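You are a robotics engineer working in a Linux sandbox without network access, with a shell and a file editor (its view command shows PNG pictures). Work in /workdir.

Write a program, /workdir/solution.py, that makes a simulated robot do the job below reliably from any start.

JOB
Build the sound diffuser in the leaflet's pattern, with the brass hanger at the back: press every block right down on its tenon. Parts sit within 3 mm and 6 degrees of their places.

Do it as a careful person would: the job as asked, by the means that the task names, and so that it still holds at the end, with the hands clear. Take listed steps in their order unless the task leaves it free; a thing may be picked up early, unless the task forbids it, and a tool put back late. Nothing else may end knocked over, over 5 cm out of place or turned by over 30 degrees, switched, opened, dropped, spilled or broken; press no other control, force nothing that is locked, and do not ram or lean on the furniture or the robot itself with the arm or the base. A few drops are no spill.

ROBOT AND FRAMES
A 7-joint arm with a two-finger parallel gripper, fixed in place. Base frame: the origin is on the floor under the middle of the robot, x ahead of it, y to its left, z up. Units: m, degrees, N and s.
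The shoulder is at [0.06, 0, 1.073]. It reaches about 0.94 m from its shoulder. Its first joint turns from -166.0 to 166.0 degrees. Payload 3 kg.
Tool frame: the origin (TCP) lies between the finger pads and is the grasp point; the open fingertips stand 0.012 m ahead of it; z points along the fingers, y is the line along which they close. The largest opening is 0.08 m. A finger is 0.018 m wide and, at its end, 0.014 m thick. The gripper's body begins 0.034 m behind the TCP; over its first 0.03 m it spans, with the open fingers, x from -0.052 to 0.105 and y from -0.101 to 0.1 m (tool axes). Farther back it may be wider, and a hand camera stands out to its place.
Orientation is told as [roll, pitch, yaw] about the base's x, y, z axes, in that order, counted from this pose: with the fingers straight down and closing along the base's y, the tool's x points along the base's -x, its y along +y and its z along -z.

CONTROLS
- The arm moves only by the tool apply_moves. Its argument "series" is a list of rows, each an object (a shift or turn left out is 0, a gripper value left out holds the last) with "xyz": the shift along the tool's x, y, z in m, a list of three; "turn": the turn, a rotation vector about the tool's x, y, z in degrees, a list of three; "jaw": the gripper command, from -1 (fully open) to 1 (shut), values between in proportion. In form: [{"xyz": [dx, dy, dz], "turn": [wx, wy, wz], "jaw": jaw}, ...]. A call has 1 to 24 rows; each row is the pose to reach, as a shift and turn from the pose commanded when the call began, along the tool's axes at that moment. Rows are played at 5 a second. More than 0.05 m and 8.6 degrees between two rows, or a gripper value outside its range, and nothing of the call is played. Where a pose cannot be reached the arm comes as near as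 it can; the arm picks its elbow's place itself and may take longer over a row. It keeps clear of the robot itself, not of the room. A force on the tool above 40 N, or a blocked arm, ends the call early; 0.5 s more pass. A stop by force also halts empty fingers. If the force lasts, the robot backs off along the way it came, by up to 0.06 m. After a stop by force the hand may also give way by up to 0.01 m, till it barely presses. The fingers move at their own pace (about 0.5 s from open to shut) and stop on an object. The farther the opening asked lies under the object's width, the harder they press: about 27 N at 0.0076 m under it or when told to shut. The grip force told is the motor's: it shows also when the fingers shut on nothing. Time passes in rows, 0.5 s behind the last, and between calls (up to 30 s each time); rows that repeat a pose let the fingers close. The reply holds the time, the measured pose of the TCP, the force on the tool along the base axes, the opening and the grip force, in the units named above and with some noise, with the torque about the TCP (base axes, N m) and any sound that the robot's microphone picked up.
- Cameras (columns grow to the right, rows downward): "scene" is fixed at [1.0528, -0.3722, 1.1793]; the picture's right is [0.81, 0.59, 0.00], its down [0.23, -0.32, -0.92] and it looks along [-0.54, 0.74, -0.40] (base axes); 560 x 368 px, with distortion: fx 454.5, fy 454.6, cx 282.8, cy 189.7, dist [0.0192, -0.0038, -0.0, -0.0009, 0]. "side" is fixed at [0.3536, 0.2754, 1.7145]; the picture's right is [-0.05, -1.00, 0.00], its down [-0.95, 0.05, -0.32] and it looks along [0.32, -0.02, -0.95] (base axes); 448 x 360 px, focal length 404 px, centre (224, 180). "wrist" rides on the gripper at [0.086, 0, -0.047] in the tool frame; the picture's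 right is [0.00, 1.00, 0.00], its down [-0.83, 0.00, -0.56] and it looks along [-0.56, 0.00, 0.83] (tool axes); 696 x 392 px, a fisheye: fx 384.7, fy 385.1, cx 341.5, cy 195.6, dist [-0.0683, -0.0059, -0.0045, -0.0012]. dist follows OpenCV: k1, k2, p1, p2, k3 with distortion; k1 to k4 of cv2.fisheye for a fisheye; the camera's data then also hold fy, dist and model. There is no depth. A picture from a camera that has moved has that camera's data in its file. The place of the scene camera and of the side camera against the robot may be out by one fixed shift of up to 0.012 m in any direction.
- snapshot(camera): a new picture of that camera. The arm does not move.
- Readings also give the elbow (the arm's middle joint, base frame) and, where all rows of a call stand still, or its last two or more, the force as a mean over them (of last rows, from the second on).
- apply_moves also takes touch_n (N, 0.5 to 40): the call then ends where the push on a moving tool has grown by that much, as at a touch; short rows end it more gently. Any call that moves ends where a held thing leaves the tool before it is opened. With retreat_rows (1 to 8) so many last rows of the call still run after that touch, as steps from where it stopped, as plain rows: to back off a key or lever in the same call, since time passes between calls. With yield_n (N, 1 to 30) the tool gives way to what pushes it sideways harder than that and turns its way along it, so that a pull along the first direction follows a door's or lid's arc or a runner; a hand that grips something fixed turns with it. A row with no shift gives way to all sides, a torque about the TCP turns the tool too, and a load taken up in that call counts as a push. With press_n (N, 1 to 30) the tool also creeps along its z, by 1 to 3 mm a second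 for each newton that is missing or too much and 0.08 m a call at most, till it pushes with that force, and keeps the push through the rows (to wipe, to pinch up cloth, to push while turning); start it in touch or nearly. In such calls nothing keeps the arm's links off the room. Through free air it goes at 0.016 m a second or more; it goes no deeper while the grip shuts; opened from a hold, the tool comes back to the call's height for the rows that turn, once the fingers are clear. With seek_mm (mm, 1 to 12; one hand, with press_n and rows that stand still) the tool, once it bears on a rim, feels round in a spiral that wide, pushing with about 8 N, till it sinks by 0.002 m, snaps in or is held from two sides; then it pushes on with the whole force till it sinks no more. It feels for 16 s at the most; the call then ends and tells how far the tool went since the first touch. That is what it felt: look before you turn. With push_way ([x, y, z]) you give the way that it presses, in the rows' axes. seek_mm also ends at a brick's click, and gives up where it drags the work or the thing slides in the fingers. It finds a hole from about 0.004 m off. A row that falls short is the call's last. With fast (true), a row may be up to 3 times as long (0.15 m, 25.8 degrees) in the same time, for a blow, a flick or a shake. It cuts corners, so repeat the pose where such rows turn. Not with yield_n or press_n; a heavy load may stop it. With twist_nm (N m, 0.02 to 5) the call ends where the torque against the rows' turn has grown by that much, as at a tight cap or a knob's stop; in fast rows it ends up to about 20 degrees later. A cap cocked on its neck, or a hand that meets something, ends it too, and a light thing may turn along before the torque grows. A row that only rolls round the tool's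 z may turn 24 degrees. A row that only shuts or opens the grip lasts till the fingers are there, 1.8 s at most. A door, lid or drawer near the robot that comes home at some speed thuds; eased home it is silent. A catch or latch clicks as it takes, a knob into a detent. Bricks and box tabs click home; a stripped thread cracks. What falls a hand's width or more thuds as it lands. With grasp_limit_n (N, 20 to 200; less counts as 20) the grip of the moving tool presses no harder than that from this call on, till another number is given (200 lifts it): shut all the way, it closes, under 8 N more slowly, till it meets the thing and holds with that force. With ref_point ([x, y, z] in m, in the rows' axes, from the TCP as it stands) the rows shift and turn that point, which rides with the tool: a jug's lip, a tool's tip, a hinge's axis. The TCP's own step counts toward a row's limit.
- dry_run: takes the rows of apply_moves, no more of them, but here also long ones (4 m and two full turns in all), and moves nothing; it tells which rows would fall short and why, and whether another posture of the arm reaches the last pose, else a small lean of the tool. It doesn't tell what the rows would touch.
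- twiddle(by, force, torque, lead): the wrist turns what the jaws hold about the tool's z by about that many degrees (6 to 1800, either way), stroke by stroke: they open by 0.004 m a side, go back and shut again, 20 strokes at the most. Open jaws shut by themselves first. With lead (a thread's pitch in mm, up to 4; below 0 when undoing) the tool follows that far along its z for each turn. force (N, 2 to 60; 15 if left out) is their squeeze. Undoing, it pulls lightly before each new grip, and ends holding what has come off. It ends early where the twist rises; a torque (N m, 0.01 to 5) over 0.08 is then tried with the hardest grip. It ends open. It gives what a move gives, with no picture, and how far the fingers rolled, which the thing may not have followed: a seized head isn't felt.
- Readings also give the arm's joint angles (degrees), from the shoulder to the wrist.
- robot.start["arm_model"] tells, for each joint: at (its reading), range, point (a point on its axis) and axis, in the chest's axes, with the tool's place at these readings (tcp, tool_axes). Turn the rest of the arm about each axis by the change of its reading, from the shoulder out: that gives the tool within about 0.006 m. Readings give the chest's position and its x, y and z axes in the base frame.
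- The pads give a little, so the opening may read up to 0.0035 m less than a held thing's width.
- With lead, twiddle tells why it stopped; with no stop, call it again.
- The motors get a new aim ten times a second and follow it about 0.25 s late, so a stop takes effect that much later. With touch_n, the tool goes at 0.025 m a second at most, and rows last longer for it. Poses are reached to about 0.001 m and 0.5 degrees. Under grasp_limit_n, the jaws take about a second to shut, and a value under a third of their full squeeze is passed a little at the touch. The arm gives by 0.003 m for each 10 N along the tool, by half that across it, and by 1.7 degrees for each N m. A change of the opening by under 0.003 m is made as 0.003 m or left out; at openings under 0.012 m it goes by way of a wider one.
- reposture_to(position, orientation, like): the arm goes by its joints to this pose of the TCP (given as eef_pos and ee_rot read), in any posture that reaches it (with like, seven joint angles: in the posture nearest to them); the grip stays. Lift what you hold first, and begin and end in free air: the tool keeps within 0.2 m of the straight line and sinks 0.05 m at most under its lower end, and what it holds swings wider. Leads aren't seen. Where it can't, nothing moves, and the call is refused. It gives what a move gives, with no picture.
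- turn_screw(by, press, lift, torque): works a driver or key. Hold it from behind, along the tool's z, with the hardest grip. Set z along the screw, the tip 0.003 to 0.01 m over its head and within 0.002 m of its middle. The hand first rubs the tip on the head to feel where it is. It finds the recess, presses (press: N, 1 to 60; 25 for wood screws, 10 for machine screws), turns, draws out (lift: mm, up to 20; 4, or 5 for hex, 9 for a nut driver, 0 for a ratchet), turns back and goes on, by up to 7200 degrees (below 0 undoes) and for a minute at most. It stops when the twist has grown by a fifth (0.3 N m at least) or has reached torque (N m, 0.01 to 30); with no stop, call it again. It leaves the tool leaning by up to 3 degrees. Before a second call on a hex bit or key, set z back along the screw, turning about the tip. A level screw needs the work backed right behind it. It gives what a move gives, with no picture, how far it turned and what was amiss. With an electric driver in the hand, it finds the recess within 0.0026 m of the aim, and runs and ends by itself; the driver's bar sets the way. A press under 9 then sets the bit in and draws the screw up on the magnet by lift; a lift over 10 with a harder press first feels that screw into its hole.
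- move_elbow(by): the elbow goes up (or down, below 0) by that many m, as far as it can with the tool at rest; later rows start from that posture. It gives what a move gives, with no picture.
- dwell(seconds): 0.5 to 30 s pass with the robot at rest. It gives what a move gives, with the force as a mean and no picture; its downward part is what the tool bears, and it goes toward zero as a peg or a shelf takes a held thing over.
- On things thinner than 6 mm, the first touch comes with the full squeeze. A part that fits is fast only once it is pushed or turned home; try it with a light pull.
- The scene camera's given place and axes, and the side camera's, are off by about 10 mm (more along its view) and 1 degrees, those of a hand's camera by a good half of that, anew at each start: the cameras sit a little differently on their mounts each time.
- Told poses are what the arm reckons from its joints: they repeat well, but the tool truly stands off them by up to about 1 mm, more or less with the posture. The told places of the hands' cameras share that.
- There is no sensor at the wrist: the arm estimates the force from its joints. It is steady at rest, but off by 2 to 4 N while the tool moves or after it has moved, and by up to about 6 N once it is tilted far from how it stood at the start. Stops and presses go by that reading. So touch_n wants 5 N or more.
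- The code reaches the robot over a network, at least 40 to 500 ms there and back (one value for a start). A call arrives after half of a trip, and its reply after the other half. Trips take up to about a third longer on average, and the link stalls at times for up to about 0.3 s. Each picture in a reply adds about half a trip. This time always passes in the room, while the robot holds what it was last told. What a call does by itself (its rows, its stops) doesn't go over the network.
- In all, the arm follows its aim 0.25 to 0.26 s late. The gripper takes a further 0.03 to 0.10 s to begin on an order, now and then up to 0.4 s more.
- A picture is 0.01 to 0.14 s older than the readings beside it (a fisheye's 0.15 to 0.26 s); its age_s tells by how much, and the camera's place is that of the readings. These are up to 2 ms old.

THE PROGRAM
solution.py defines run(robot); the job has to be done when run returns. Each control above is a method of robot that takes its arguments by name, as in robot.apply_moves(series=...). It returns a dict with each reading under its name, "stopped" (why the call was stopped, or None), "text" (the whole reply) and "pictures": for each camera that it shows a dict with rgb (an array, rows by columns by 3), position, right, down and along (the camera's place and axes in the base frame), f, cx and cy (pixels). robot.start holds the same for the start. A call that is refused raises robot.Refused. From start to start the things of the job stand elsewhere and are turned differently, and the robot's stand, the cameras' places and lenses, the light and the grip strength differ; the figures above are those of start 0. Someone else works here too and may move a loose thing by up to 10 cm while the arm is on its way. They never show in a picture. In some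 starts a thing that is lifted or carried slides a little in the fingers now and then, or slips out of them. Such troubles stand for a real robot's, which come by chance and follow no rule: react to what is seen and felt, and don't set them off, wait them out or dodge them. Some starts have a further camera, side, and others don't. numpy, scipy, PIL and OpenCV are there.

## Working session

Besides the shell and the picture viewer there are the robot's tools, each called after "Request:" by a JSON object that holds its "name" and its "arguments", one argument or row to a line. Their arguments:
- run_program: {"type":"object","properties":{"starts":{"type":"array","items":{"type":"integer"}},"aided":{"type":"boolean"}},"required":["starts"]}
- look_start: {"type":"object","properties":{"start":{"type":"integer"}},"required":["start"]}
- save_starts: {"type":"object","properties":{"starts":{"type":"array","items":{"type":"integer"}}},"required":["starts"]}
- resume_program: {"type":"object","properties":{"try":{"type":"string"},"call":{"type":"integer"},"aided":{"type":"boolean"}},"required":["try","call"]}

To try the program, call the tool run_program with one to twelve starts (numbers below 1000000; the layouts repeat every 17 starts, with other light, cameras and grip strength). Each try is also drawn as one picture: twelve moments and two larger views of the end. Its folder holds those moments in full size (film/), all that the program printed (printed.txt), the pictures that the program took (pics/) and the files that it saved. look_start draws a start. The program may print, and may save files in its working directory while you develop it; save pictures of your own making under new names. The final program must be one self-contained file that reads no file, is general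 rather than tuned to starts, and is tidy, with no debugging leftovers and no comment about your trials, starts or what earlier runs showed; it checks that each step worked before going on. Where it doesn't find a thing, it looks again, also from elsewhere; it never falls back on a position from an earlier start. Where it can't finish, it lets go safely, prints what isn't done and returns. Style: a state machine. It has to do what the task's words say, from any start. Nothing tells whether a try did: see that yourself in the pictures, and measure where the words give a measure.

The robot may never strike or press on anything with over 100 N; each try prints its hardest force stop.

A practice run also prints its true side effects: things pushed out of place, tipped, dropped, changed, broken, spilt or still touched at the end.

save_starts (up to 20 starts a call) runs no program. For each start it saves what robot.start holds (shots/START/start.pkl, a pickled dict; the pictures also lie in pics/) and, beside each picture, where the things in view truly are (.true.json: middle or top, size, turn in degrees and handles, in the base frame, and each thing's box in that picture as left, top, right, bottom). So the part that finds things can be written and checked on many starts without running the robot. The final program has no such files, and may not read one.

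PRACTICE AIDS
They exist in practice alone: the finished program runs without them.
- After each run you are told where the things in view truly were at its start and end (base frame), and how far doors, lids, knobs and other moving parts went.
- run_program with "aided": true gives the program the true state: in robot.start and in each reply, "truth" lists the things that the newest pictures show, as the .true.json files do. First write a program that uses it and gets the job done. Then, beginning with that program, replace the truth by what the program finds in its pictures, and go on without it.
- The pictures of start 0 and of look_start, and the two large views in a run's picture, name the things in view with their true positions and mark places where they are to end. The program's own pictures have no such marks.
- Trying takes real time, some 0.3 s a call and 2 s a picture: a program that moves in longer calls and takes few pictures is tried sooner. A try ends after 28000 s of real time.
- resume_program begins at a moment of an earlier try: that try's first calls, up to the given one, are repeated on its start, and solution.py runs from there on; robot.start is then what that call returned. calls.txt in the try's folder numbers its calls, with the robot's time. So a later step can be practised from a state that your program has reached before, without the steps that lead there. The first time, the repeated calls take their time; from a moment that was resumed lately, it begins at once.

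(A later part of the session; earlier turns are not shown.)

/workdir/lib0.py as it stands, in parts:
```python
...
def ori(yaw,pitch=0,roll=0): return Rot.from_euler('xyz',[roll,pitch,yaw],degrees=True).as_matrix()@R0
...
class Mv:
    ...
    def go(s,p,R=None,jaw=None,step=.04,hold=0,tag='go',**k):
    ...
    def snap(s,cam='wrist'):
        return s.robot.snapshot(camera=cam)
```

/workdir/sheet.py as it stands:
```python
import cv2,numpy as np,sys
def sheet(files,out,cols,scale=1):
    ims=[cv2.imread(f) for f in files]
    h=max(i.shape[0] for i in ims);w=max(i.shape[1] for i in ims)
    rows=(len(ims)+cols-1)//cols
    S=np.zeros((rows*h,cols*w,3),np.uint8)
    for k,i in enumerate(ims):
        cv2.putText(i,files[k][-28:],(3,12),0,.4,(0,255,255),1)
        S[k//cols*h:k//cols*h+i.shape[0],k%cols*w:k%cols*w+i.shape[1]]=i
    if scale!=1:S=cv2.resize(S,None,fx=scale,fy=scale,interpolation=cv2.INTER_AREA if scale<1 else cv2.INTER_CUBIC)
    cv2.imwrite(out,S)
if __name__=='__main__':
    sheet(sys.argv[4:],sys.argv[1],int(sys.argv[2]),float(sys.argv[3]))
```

```bash
cd /workdir; cut -c1-250 runs/003_start0/printed.txt | head -14; ls runs/003_start0/pics/*wrist.png | tr '\n' ' '; python3 sheet.py v/a.png 3 0.9 $(ls runs/003_start0/pics/*wrist.png | tail -n +2)
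```

```text
go 2.0 [0.5001, 0.2004, 1.0498] [0.0, 0.3, 45.0] err [ 0.1  0.4 -0.2] [-0.2  0.2 -0. ] F [-0.4, -2.1, 1.6] T [-0.01, -0.1, -0.02] w 0.08 0.1 q [13.4, -9.6, 10.8, 132.6, 2.0, 57.1, -22.1] None []
go 3.8 [0.59, 0.2663, 0.9845] [-0.2, 0.0, 45.0] err [-0.3 -0.   0. ] [-0.1 -0.1 -0. ] F [-1.5, -1.4, 0.0] T [0.12, -0.06, -0.2] w 0.08 0.0 q [15.0, 13.3, 12.3, 115.0, -3.8, 52.1, -15.7] None ['mean force: [-1.14, -0.82, 0.42]']
go 5.5 [0.6509, 0.3273, 0.9293] [-0.1, 20.1, 44.9] err [-0.1  0.3 -0.1] [-0.1  0.  -0.1] F [-2.7, -1.5, 0.7] T [0.01, -0.2, -0.06] w 0.08 0.1 q [23.6, 44.5, 10.1, 71.2, -11.5, 84.8, -9.7] None ['mean force: [-1.75, -0.99, 1.25]']
go 9.0 [0.5906, 0.3395, 0.9844] [0.0, 0.0, -44.9] err [ 0.3 -0.2 -0.1] [0.  0.  0.1] F [-1.7, -0.4, 0.5] T [-0.01, -0.09, -0.09] w 0.08 0.1 q [32.7, 18.9, -0.1, 106.2, 0.0, 54.8, 77.5] None ['mean force: [-1.5, -0.31, 0.32]']
go 11.3 [0.6262, 0.3029, 0.9521] [-0.1, 10.1, -0.1] err [ 0.2 -0.1  0.2] [-0.1  0.1 -0.1] F [-2.0, -1.1, 1.7] T [0.05, -0.1, 0.02] w 0.08 0.1 q [22.0, 28.2, 5.9, 95.4, 1.9, 65.5, 26.6] None ['mean force: [-2.0, -1.25, 1.35]']
go 14.8 [0.627, 0.2962, 0.9707] [0.1, 10.0, 89.9] err [ 0.   0.2 -0.3] [ 0.   0.1 -0.1] F [-1.2, -1.4, 1.9] T [0.12, -0.04, -0.04] w 0.08 0.1 q [15.9, 25.1, 15.9, 99.1, -17.1, 63.0, -50.6] None ['mean force: [-1.18, -1.32, 1.06]']
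go 17.3 [0.664, 0.2658, 0.9851] [-0.2, 0.1, 135.1] err [ 0.3 -0.5  0.6] [ 0.1 -0.2  0.1] F [-1.5, -0.3, 1.7] T [0.06, -0.17, -0.21] w 0.08 0.1 q [2.9, 25.7, 24.0, 98.6, -12.1, 58.0, -103.9] None ['mean force: [-1.39, -0.37, 1.21]']
go 19.2 [0.5835, 0.347, 0.9212] [-0.2, 30.1, 134.9] err [0.4 0.1 0.2] [ 0.1 -0.2  0. ] F [-0.5, -0.2, 0.1] T [-0.06, 0.13, -0.16] w 0.08 0.1 q [25.7, 25.0, 15.4, 109.8, -47.4, 53.6, -63.7] None ['mean force: [-0.36, -0.48, -0.09]']
go 21.3 [0.5632, 0.3143, 0.9809] [0.3, 30.1, 170.2] err [ 0.   0.  -0.1] [-0.3 -0.1  0. ] F [-0.6, -0.3, 0.2] T [-0.04, 0.14, -0.21] w 0.08 0.1 q [16.1, 8.4, 17.8, 128.0, -49.4, 30.7, -96.4] None ['mean force: [-0.7, -0.03, 0.2]']
go 23.4 [0.5586, 0.2715, 0.9365] [0.0, 33.9, -155.1] err [-0.3  0.2  0.3] [-0.   0.1 -0.1] F [-1.5, 0.0, 0.3] T [0.04, -0.06, -0.28] w 0.08 0.1 q [8.6, 12.1, 10.6, 134.9, -73.5, -1.5, -112.7] None ['mean force: [-1.36, 0.11, 0.13]']
go 26.8 [0.4913, 0.2393, 0.9337] [0.4, 55.0, -154.9] err [ 0.3 -0.3  0.4] [-0.2 -0.1 -0.2] F [0.4, 0.6, -0.9] T [-0.03, -0.01, -0.34] w 0.08 0.1 q [-68.5, 43.6, 87.7, 150.5, -146.7, 37.1, -68.2] None ['mean force: [-0.09, 0.38, -0.73]']
go 29.9 [0.5811, 0.3488, 0.9811] [-0.2, 29.9, 134.8] err [-0.1 -0.   0.1] [ 0.2 -0.1 -0.1] F [0.1, -0.3, 0.2] T [-0.1, -0.03, -0.18] w 0.08 0.1 q [-18.5, 46.1, 74.7, 105.7, -74.8, 83.9, -55.6] None ['mean force: [-0.05, -0.33, 0.3]']
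go 33.4 [0.6317, 0.3078, 0.9901] [0.0, 15.3, 45.1] err [-0.   0.1 -0.3] [-0.2  0.2  0.1] F [-2.0, 0.3, 1.7] T [-0.03, -0.16, -0.08] w 0.08 0.0 q [-15.0, 52.4, 67.1, 81.1, -46.1, 92.9, 8.2] None ['mean force: [-2.0, 0.21, 1.71]']
go 34.7 [0.6317, 0.3079, 0.9902] [0.0, 15.3, 45.2] err [-0.   0.2 -0.2] [-0.2  0.2  0.2] F [-1.9, 0.4, 1.7] T [-0.03, -0.17, -0.08] w 0.08 0.0 q [-15.0, 52.4, 67.1, 81.2, -46.2, 92.9, 8.2] None ['mean force: [-1.96, 0.35, 1.7]']
runs/003_start0/pics/000_wrist.png runs/003_start0/pics/003_wrist.png runs/003_start0/pics/006_wrist.png runs/003_start0/pics/008_wrist.png runs/003_start0/pics/011_wrist.png runs/003_start0/pics/013_wrist.png runs/003_start0/pics/016_wrist.png runs/003_start0/pics/018_wrist.png runs/003_start0/pics/020_wrist.png runs/003_start0/pics/023_wrist.png runs/003_start0/pics/025_wrist.png runs/003_start0/pics/028_wrist.png runs/003_start0/pics/030_wrist.png runs/003_start0/pics/045_wrist.png runs/003_start0/pics/047_wrist.png 
```

View /workdir/v/a.png

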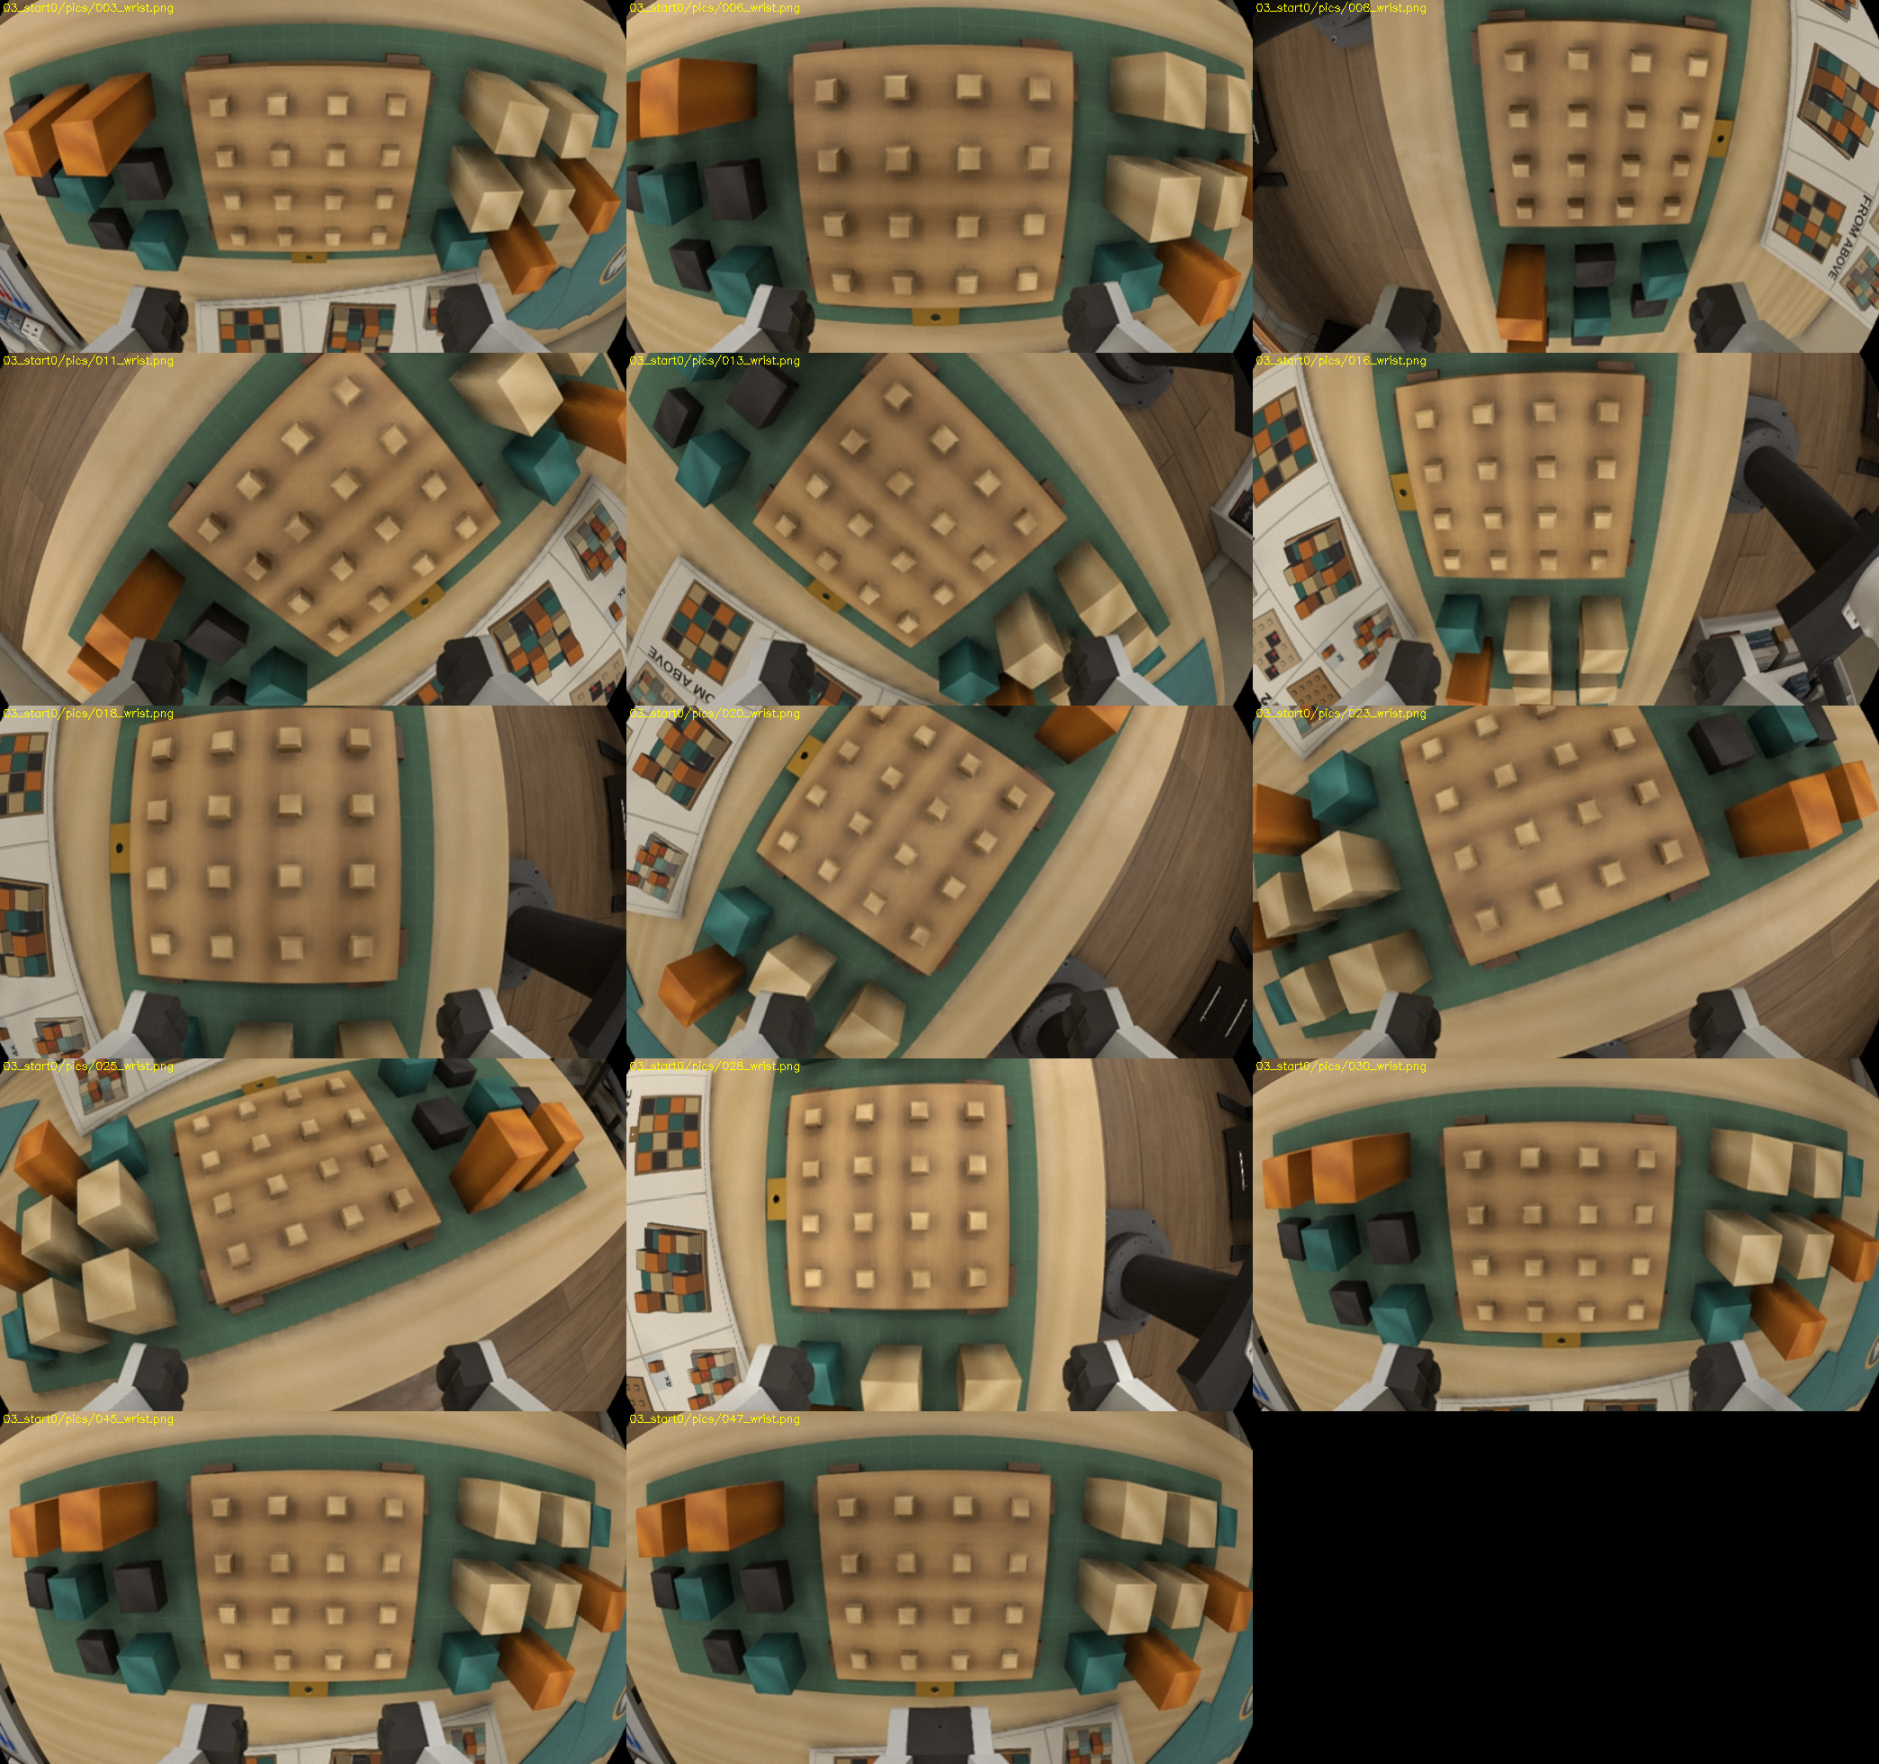

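```bash
cd /workdir; cat > calib_exp.py <<'E'
import numpy as np,cv2,json,glob
from scipy.spatial.transform import Rotation as Rot
from scipy.optimize import least_squares
from scipy.ndimage import map_coordinates
def load(f):
    d=json.load(open(f[:-4]+'.json')); d['rgb']=cv2.imread(f)[:,:,::-1].copy(); return d
def proj(d,P,he,intr=(0,0,0,0)):
    R=np.array([d['right'],d['down'],d['along']]).T
    c=np.array(d['position'])+R@he[:3]; R=R@Rot.from_rotvec(he[3:]).as_matrix()
    X=(P-c)@R; r=np.hypot(X[:,0],X[:,1]); th=np.arctan2(r,X[:,2]); k=d['dist']
    t=th*(1+(k[0]+intr[3])*th**2+k[1]*th**4+k[2]*th**6+k[3]*th**8)/r*(1+intr[0])
    return np.c_[d['f']*t*X[:,0]+d['cx']+intr[1],d['fy']*t*X[:,1]+d['cy']+intr[2]],c
def boardpts(b,edges):
    x,y,z,yaw,su,sv,th=b; R=Rot.from_rotvec([0,0,yaw]).as_matrix()
    return (edges*[su/2,sv/2,th])@R.T+[x,y,z]
if __name__=='__main__':
  V=[load(f) for f in sorted(glob.glob('runs/003_start0/pics/*wrist.png'))[1:13]+sorted(glob.glob('runs/002_start0/pics/*wrist.png'))[1:]]
  x=np.r_[np.zeros(6),.627,.303,.766,-np.pi/4,.2,.2,.018,0,0,0,0]
  for it,w in enumerate([14,10,6,4,3,3,3]):
    M=[]
    for d in V:
        im=cv2.GaussianBlur(d['rgb'].astype(np.float32),(0,0),.7)
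        _,c=proj(d,np.ones((1,3)),x[:6]); cl=Rot.from_rotvec([0,0,-x[9]]).apply(c-x[6:9])
        E=[];D=[]
        for n in ([1,0],[-1,0],[0,1],[0,-1]):
            s=np.r_[np.linspace(-.62,.62,16)] if n!=[0,1] else np.r_[np.linspace(-.62,-.3,6),np.linspace(.3,.62,6)]
            vis=cl[:2]@n-.1
            if vis>0.0 and vis<.03: continue
            for t in s: E.append([n[0]-n[1]*t,n[1]+n[0]*t,-1 if vis>0 else 0]);D.append([-n[1],n[0],0])
        E=np.array(E,float);D=np.array(D,float)
        p,_=proj(d,boardpts(x[6:13],E),x[:6],x[13:]);q,_=proj(d,boardpts(x[6:13],E+D*.01),x[:6],x[13:])
        t=q-p;t/=np.linalg.norm(t,axis=1)[:,None];n=np.c_[-t[:,1],t[:,0]]
        o=np.arange(-w,w+.01,.25)
        S=p[:,None,None]+n[:,None,None]*o[None,:,None,None]+t[:,None,None]*np.arange(-2,3)[None,None,:,None]
        pr=map_coordinates(im[...,0]-im[...,1]*.6,[S[...,1],S[...,0]],order=1).mean(2)
        g=np.abs(pr[:,4:]-pr[:,:-4]);k=g.argmax(1);off=o[k+2]
        ok=(g.max(1)>5)&(p[:,0]>10)&(p[:,0]<686)&(p[:,1]>8)&(p[:,1]<310)
        M.append((d,E[ok],(p+n*off[:,None])[ok],n[ok]))
    def res(x,split=False):
        r=[((proj(d,boardpts(x[6:13],E),x[:6],x[13:])[0]-p)*n).sum(1) for d,E,p,n in M]
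        return r if split else np.concatenate(r+[x[13:]*(np.array([10,.01,.01,10]) if it>4 else 1e4)])
    s=least_squares(res,x,loss='soft_l1',f_scale=.5,x_scale=np.r_[[.001]*13,.001,1,1,.001]);x=s.x
    print(w,(x[:3]*1000).round(2),np.degrees(x[3:6]).round(2),x[6:9].round(4),np.degrees(x[9]).round(2),x[10:13].round(4),x[13:].round(4),np.median(np.abs(s.fun)))
    if it==4: np.save('x0.npy',x); print([np.median(np.abs(r)).round(2) for r in res(x,True) if len(r)])
  x=np.load('x0.npy')
  # ortho views
  out=[]
  for d,dz in ((V[1],0),(V[1],.012),(V[10],.012),(V[6],.012)):
    g=np.arange(-.13,.13,.0004);U,W=np.meshgrid(g,-g)
    P=np.c_[U.ravel(),W.ravel(),U.ravel()*0+dz]@Rot.from_rotvec([0,0,x[9]]).as_matrix().T+x[6:9]
    p,_=proj(d,P,x[:6]);im=cv2.remap(d['rgb'],p[:,0].reshape(U.shape).astype('f'),p[:,1].reshape(U.shape).astype('f'),cv2.INTER_CUBIC)
    for i in range(4):
      for j in range(4):
        cv2.circle(im,(int(325+(i-1.5)*.048/.0004),int(325+(j-1.5)*.048/.0004)),2,(255,0,0),-1)
    out.append(im[:,:,::-1])
  cv2.imwrite('v/a.png',np.vstack([np.hstack(out[:2]),np.hstack(out[2:])]))
E
python3 calib_exp.py
```

```text
14 [-0.41  1.96  4.01] [ 0.81 -0.11  0.34] [0.6335 0.3068 0.7652] -44.89 [0.2022 0.1979 0.0405] [0. 0. 0. 0.] 0.36660888167590766
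10 [-0.49  1.34  3.98] [ 0.75 -0.12  0.35] [0.6337 0.307  0.7646] -44.87 [0.2026 0.1978 0.0424] [-0.  0.  0.  0.] 0.3488561360305831
6 [-0.58  1.24  4.23] [ 0.75 -0.11  0.37] [0.6337 0.3069 0.7645] -44.89 [0.2024 0.1973 0.0427] [-0. -0.  0.  0.] 0.28960395588252014
4 [-0.67  1.36  4.63] [ 0.79 -0.1   0.4 ] [0.6336 0.3069 0.7642] -44.96 [0.2024 0.197  0.0444] [-0.  0.  0.  0.] 0.31345426131637566
3 [-0.58  1.17  4.98] [ 0.77 -0.12  0.33] [0.6338 0.307  0.7636] -44.9 [0.2026 0.1973 0.0474] [ 0. -0. -0.  0.] 0.3232606571022461
[np.float64(0.2), np.float64(0.25), np.float64(0.49), np.float64(0.37), np.float64(0.46), np.float64(0.85), np.float64(0.77), np.float64(0.09), np.float64(0.24), np.float64(0.32), np.float64(0.46), np.float64(0.31), np.float64(0.23), np.float64(0.21), np.float64(0.22), np.float64(0.37), np.float64(1.21), np.float64(0.23)]
3 [-0.66  1.49  2.86] [ 1.31 -0.38  0.32] [0.6339 0.3071 0.7631] -44.92 [0.2024 0.1971 0.0466] [ 0.0053 -1.8285 -2.819   0.026 ] 0.32918056381079275
3 [-0.6   1.79  2.71] [ 1.26 -0.33  0.32] [0.634  0.3071 0.7632] -44.92 [0.2023 0.1972 0.0472] [ 0.0059 -1.3856 -2.0836  0.0274] 0.27562071915008146
```

View /workdir/v/a.png

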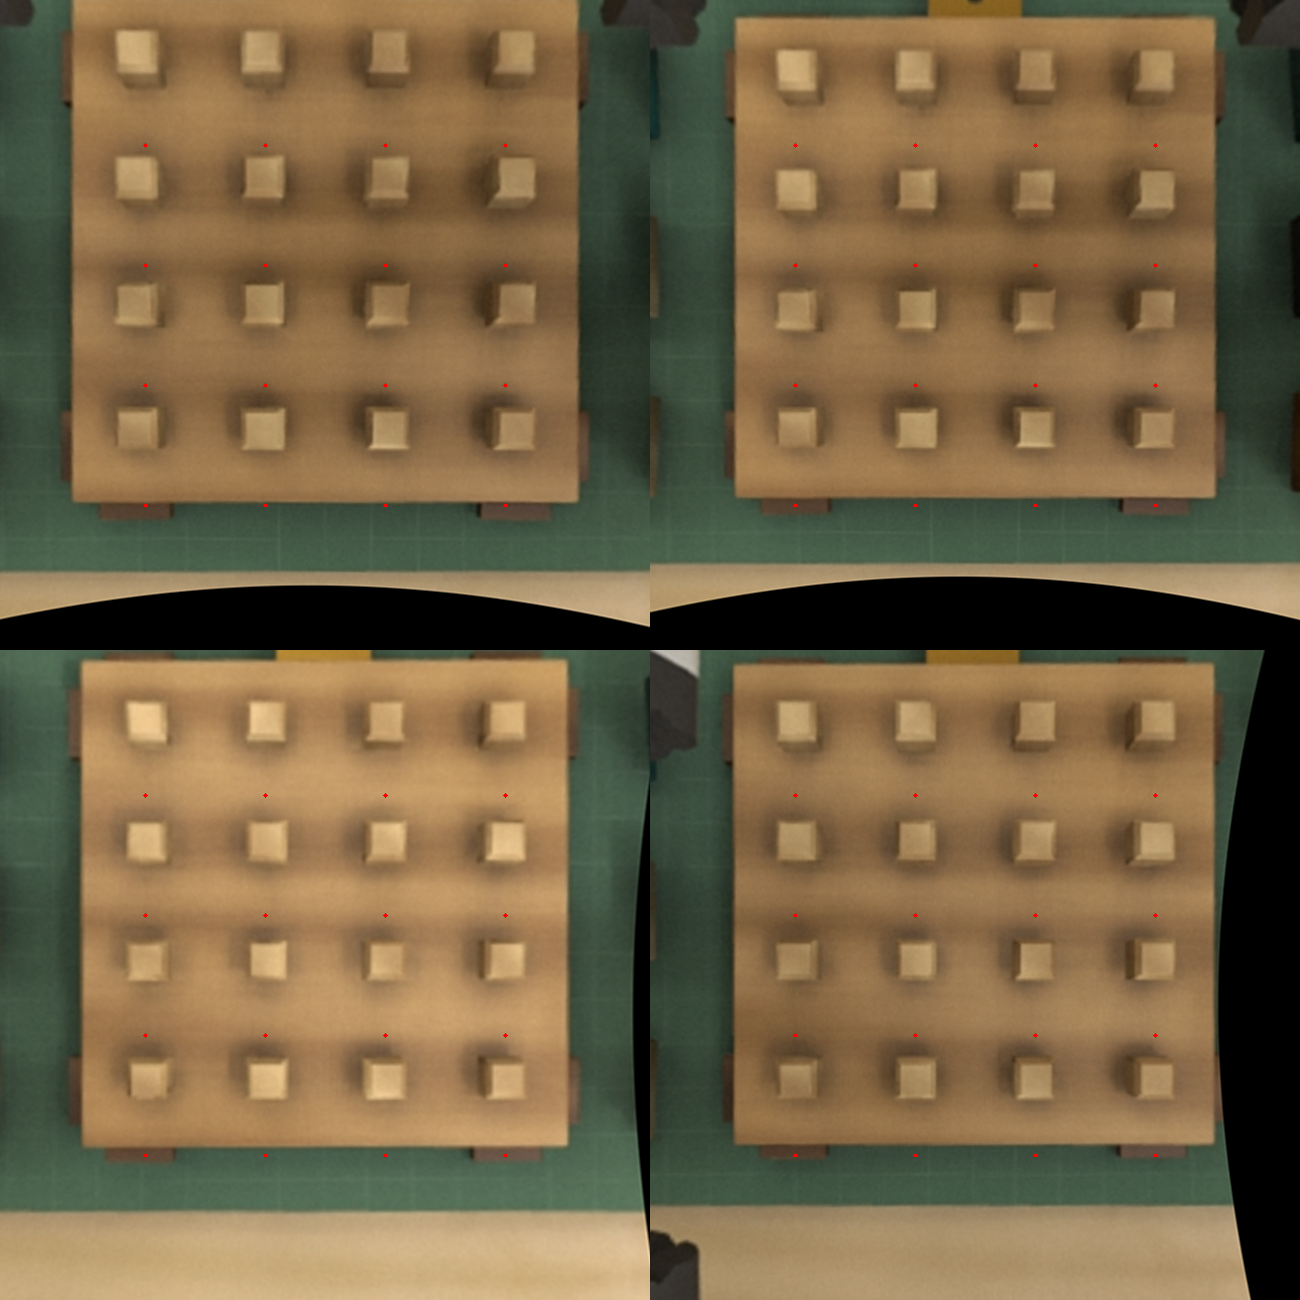

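```bash
cd /workdir; sed -i 's/x=np.r_\[np.zeros(6),.627,.303,.766/x=np.r_[np.zeros(6),.654,.327,.766/' calib_exp.py; python3 calib_exp.py
```

```text
14 [-0.75  0.7   1.7 ] [ 0.59 -0.08  0.38] [0.6553 0.3286 0.7654] -44.94 [0.2037 0.2039 0.005 ] [-0. -0.  0.  0.] 0.1848076727306353
10 [-0.67  0.61  1.76] [ 0.57 -0.1   0.37] [0.6553 0.3286 0.7653] -44.93 [0.2037 0.2039 0.0023] [-0. -0.  0.  0.] 0.2128312780344705
6 [-0.67  0.2   1.79] [ 0.51 -0.1   0.36] [0.6553 0.3286 0.7651] -44.92 [0.2038 0.204  0.0006] [-0. -0.  0.  0.] 0.18272957184178434
4 [-0.65  0.31  1.74] [ 0.52 -0.1   0.36] [0.6553 0.3286 0.7652] -44.94 [0.2038 0.204  0.0004] [-0. -0.  0.  0.] 0.22545286185499813
3 [-0.65  0.28  1.73] [ 0.51 -0.1   0.36] [0.6553 0.3286 0.7652] -44.93 [0.2038 0.204  0.0004] [-0. -0.  0.  0.] 0.23826377764445972
[np.float64(0.24), np.float64(0.25), np.float64(0.24), np.float64(0.02), np.float64(0.01), np.float64(0.24), np.float64(0.25), np.float64(0.01), np.float64(0.01), np.float64(0.24), np.float64(0.25), np.float64(0.24), np.float64(0.24), np.float64(0.25), np.float64(0.24), np.float64(0.24), np.float64(0.24), np.float64(0.02)]
3 [-0.72  0.44  1.77] [ 0.3  -0.25  0.34] [0.6553 0.3287 0.7651] -44.92 [2.040e-01 2.042e-01 2.000e-04] [-1.0000e-03 -1.0658e+00  1.5804e+00  9.0000e-04] 0.20820112065227458
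3 [-0.69  0.46  1.71] [ 0.25 -0.25  0.33] [0.6553 0.3287 0.7652] -44.92 [0.204  0.2042 0.0003] [-9.0000e-04 -1.0221e+00  1.8791e+00  8.0000e-04] 0.2387474857523798
```

View /workdir/v/a.png

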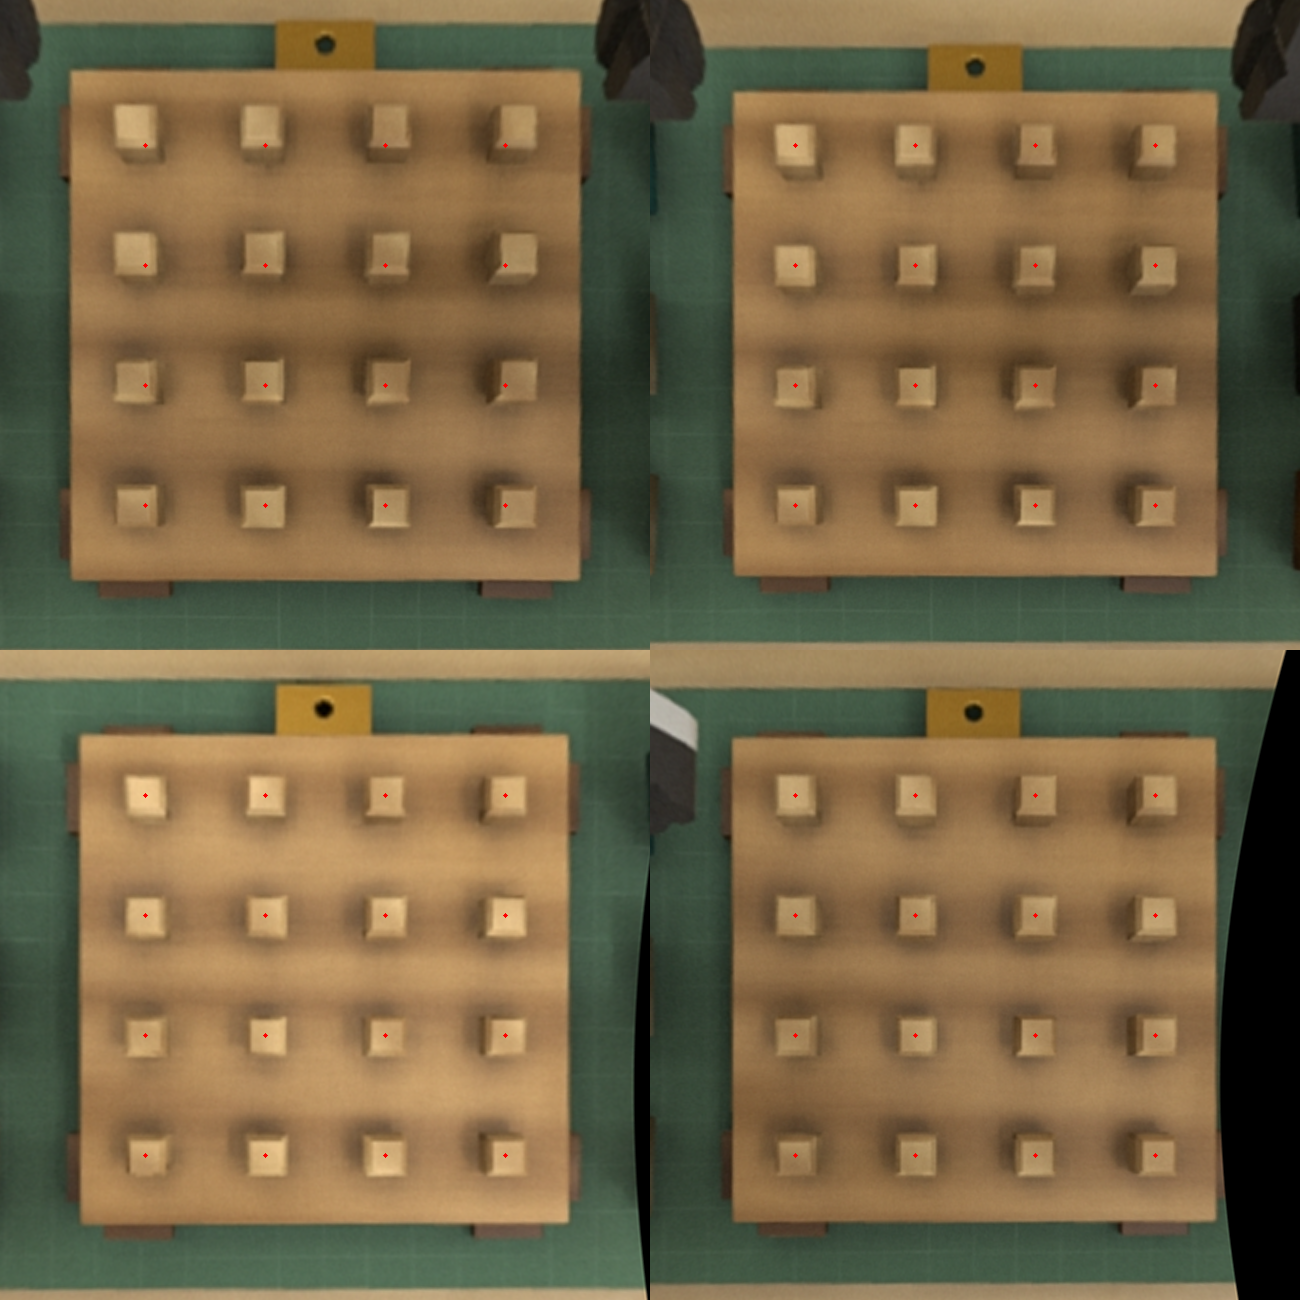

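```bash
cd /workdir
cat > exp.py <<'E'
def run(robot):
    m=Mv(robot)
    c=np.array([0.6553,0.3286,0.766]); b=np.array([1,1,0])/2**.5; a=np.array([1,-1,0])/2**.5
    def J(w): return 1-w/.04
    m.go([.5,.2,1.0],ori(45))
    def job(xy,yaw,h,r,col,off,dyaw=0,seek=None,py=45):
        print('=====',xy,h,off,dyaw,seek)
        top=.748+h
        m.go([*xy,.90],ori(yaw),jaw=J(.066),hold=2); m.snap()
        m.go([*xy,top-.009],hold=1,step=.03)
        m.go(m.p,jaw=1,hold=2,tag='grip'); m.snap()
        m.go([*xy,.87+h]);
        t=c+a*(col-1.5)*.048+b*(1.5-r)*.048+Z*(h-.009)+a*off[0]+b*off[1]
        m.go([t[0],t[1],.87+h],ori(py+dyaw))
        m.go(t+Z*.018,hold=2,tag='pre %.4f'%t[2]); m.snap()
        m.go(t-Z*.002,step=.002,touch_n=6,tag='touch')
        if seek: m.go(m.p,hold=3,press_n=25,seek_mm=seek,tag='seek')
        else:
          for f in (10,15,20,25,30):
            m.go(m.p,hold=5,press_n=f,tag='press%d'%f)
        m.snap()
        m.go(m.p,jaw=J(.051),hold=2,tag='open')
        m.go([m.p[0],m.p[1],.90]); m.snap()
    job((.771,.211),47,.03,1,0,(0,0))
    job((.593,.503),47,.055,0,1,(.001,0))
    job((.37,.5),46,.055,2,2,(0,.002))
    job((.537,.446),45,.08,0,2,(.003,0),seek=5)
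    job((.48,.39),42,.08,3,3,(0,0),dyaw=4)
    job((.538,.558),41,.105,3,1,(0.0015,0.0015))
E
cat lib0.py exp.py > solution.py
```

```text
(no output)
```

Request:
{"name": "run_program", "arguments": {
  "starts": [0],
  "aided": true
}}

```text
start 0: the program ran to its end; ended at 147 s after 111 calls; force stops 3, the hardest at 40 N; side effects: none; picture: runs/004_start0/film.png
truly, at the start (base frame, m): orange block middle [0.538, 0.558, 0.8], turned -49.0 degrees; teal block middle [0.827, 0.156, 0.775], turned -44.0 degrees; cream block middle [0.48, 0.39, 0.788], turned -48.0 degrees; black block middle [0.771, 0.211, 0.763], turned -43.0 degrees; black block middle [0.825, 0.045, 0.763], turned -47.0 degrees; cream block middle [0.425, 0.445, 0.788], turned -42.0 degrees; orange block middle [0.426, 0.556, 0.8], turned -46.0 degrees; teal block middle [0.828, 0.268, 0.775], turned -41.0 degrees; cream block middle [0.537, 0.446, 0.788], turned -45.0 degrees; black block middle [0.882, 0.101, 0.763], turned -49.0 degrees; teal block middle [0.37, 0.5, 0.775], turned -44.0 degrees; orange block middle [0.77, 0.1, 0.8], turned -48.0 degrees; teal block middle [0.593, 0.503, 0.775], turned -43.0 degrees; orange block middle [0.715, 0.155, 0.8], turned -47.0 degrees; black block middle [0.883, 0.213, 0.763], turned -42.0 degrees; cream block middle [0.482, 0.501, 0.788], turned -46.0 degrees
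truly, at the end (base frame, m): orange block middle [0.588, 0.295, 0.82], turned -45.0 degrees; teal block middle [0.827, 0.156, 0.775], turned -44.0 degrees; cream block middle [0.656, 0.227, 0.807], turned -45.0 degrees; black block middle [0.772, 0.212, 0.763], turned -43.0 degrees; black block middle [0.826, 0.045, 0.763], turned -47.0 degrees; cream block middle [0.426, 0.445, 0.788], turned -42.0 degrees; orange block middle [0.435, 0.568, 0.8], turned -66.0 degrees; teal block middle [0.829, 0.268, 0.775], turned -41.0 degrees; cream block middle [0.724, 0.363, 0.806], turned -45.0 degrees; black block middle [0.882, 0.101, 0.763], turned -49.0 degrees; teal block middle [0.396, 0.536, 0.775], turned -74.0 degrees; orange block middle [0.771, 0.1, 0.8], turned -48.0 degrees; teal block middle [0.594, 0.503, 0.775], turned -43.0 degrees; orange block middle [0.716, 0.155, 0.8], turned -47.0 degrees; black block middle [0.884, 0.213, 0.763], turned -42.0 degrees; cream block middle [0.482, 0.502, 0.788], turned -46.0 degrees
0.69, -0.35]', 'stops so far: 3, the hardest at 40 N']
touch 134.5 [0.5904, 0.2948, 0.8739] [-0.1, 0.1, 44.7] err [ 0.9  0.1 13.9] [-0.1  0.  -0.3] F [-0.9, 1.8, 1.8] T [-0.33, 0.16, 0.08] w 0.0451 27.1 q [21.4, 25.6, 7.9, 114.8, -5.5, 40.0, -12.0] stopped in row 5: the force on the tool changed by as much as was asked; the commanded pose now lies on the row's line, as far along as the tool got ['stops so far: 3, the hardest at 40 N', "stopped in row 5: the force on the tool changed by as much as was asked; the commanded pose now lies on the row's line, as far along as the tool got"]
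press10 136.5 [0.5895, 0.2947, 0.8652] [0.2, 0.1, 44.7] err [-0.9 -0.1 -8.7] [ 0.2  0.2 -0. ] F [-2.9, 1.4, 0.2] T [0.19, 0.13, -0.11] w 0.0449 26.4 q [21.3, 26.5, 7.9, 114.9, -5.3, 39.0, -12.1] None ['mean force: [-2.52, 1.2, 3.13]', 'stops so far: 3, the hardest at 40 N']
press15 138.3 [0.5901, 0.2953, 0.8627] [0.1, 0.0, 44.7] err [ 0.6  0.6 -2.5] [-0.  -0.1  0. ] F [-6.6, -0.1, 13.8] T [0.04, 0.0, -0.02] w 0.0449 26.1 q [21.4, 26.9, 7.9, 114.8, -5.6, 38.7, -12.0] None ['mean force: [-5.91, 0.12, 11.38]', 'stops so far: 3, the hardest at 40 N']
press20 140.1 [0.5902, 0.2955, 0.8626] [-0.1, -0.2, 44.8] err [ 0.7  0.8 -2.6] [-0.  -0.4  0.1] F [-7.2, -0.3, 19.6] T [0.0, -0.04, 0.03] w 0.0449 26.0 q [21.5, 26.9, 7.8, 114.9, -5.7, 38.4, -11.9] None ['mean force: [-7.46, -0.58, 18.39]', 'stops so far: 3, the hardest at 40 N']
press25 141.9 [0.5902, 0.2959, 0.8621] [-0.1, -0.3, 45.0] err [ 0.7  1.2 -3.1] [ 0.1 -0.5  0.3] F [-8.5, -0.9, 23.3] T [0.0, -0.03, 0.09] w 0.0449 26.5 q [21.5, 26.9, 7.8, 114.9, -5.8, 38.3, -11.9] None ['mean force: [-8.61, -0.91, 23.25]', 'stops so far: 3, the hardest at 40 N']
press30 143.7 [0.5905, 0.2969, 0.861] [-0.1, -0.6, 45.0] err [ 0.3  1.  -1.1] [ 0.2 -0.2  0. ] F [-9.5, 0.6, 28.2] T [-0.02, 0.05, 0.09] w 0.0447 26.7 q [21.5, 27.1, 7.9, 114.9, -5.7, 37.8, -12.0] None ['mean force: [-9.65, -0.19, 27.23]', 'stops so far: 3, the hardest at 40 N']
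open 146.5 [0.5908, 0.2969, 0.862] [0.0, -0.6, 45.0] err [ 0.6  1.  -0.1] [ 0.3 -0.1  0. ] F [-1.1, -0.8, 1.1] T [-0.01, 0.05, 0.02] w 0.0508 0.1 q [21.4, 26.9, 8.0, 115.0, -5.7, 37.9, -12.1] None ['mean force: [-1.16, -0.83, 1.17]', 'stops so far: 3, the hardest at 40 N']
go 147.3 [0.59, 0.2944, 0.8843] [0.0, -0.1, 45.0] err [ -0.2  -1.5 -15.7] [-0.1  0.2  0. ] F [-1.1, -0.5, -0.4] T [0.09, -0.11, -0.16] w 0.0508 0.1 q [21.0, 24.4, 8.3, 115.0, -5.1, 40.8, -12.5] None ['stops so far: 3, the hardest at 40 N']
```

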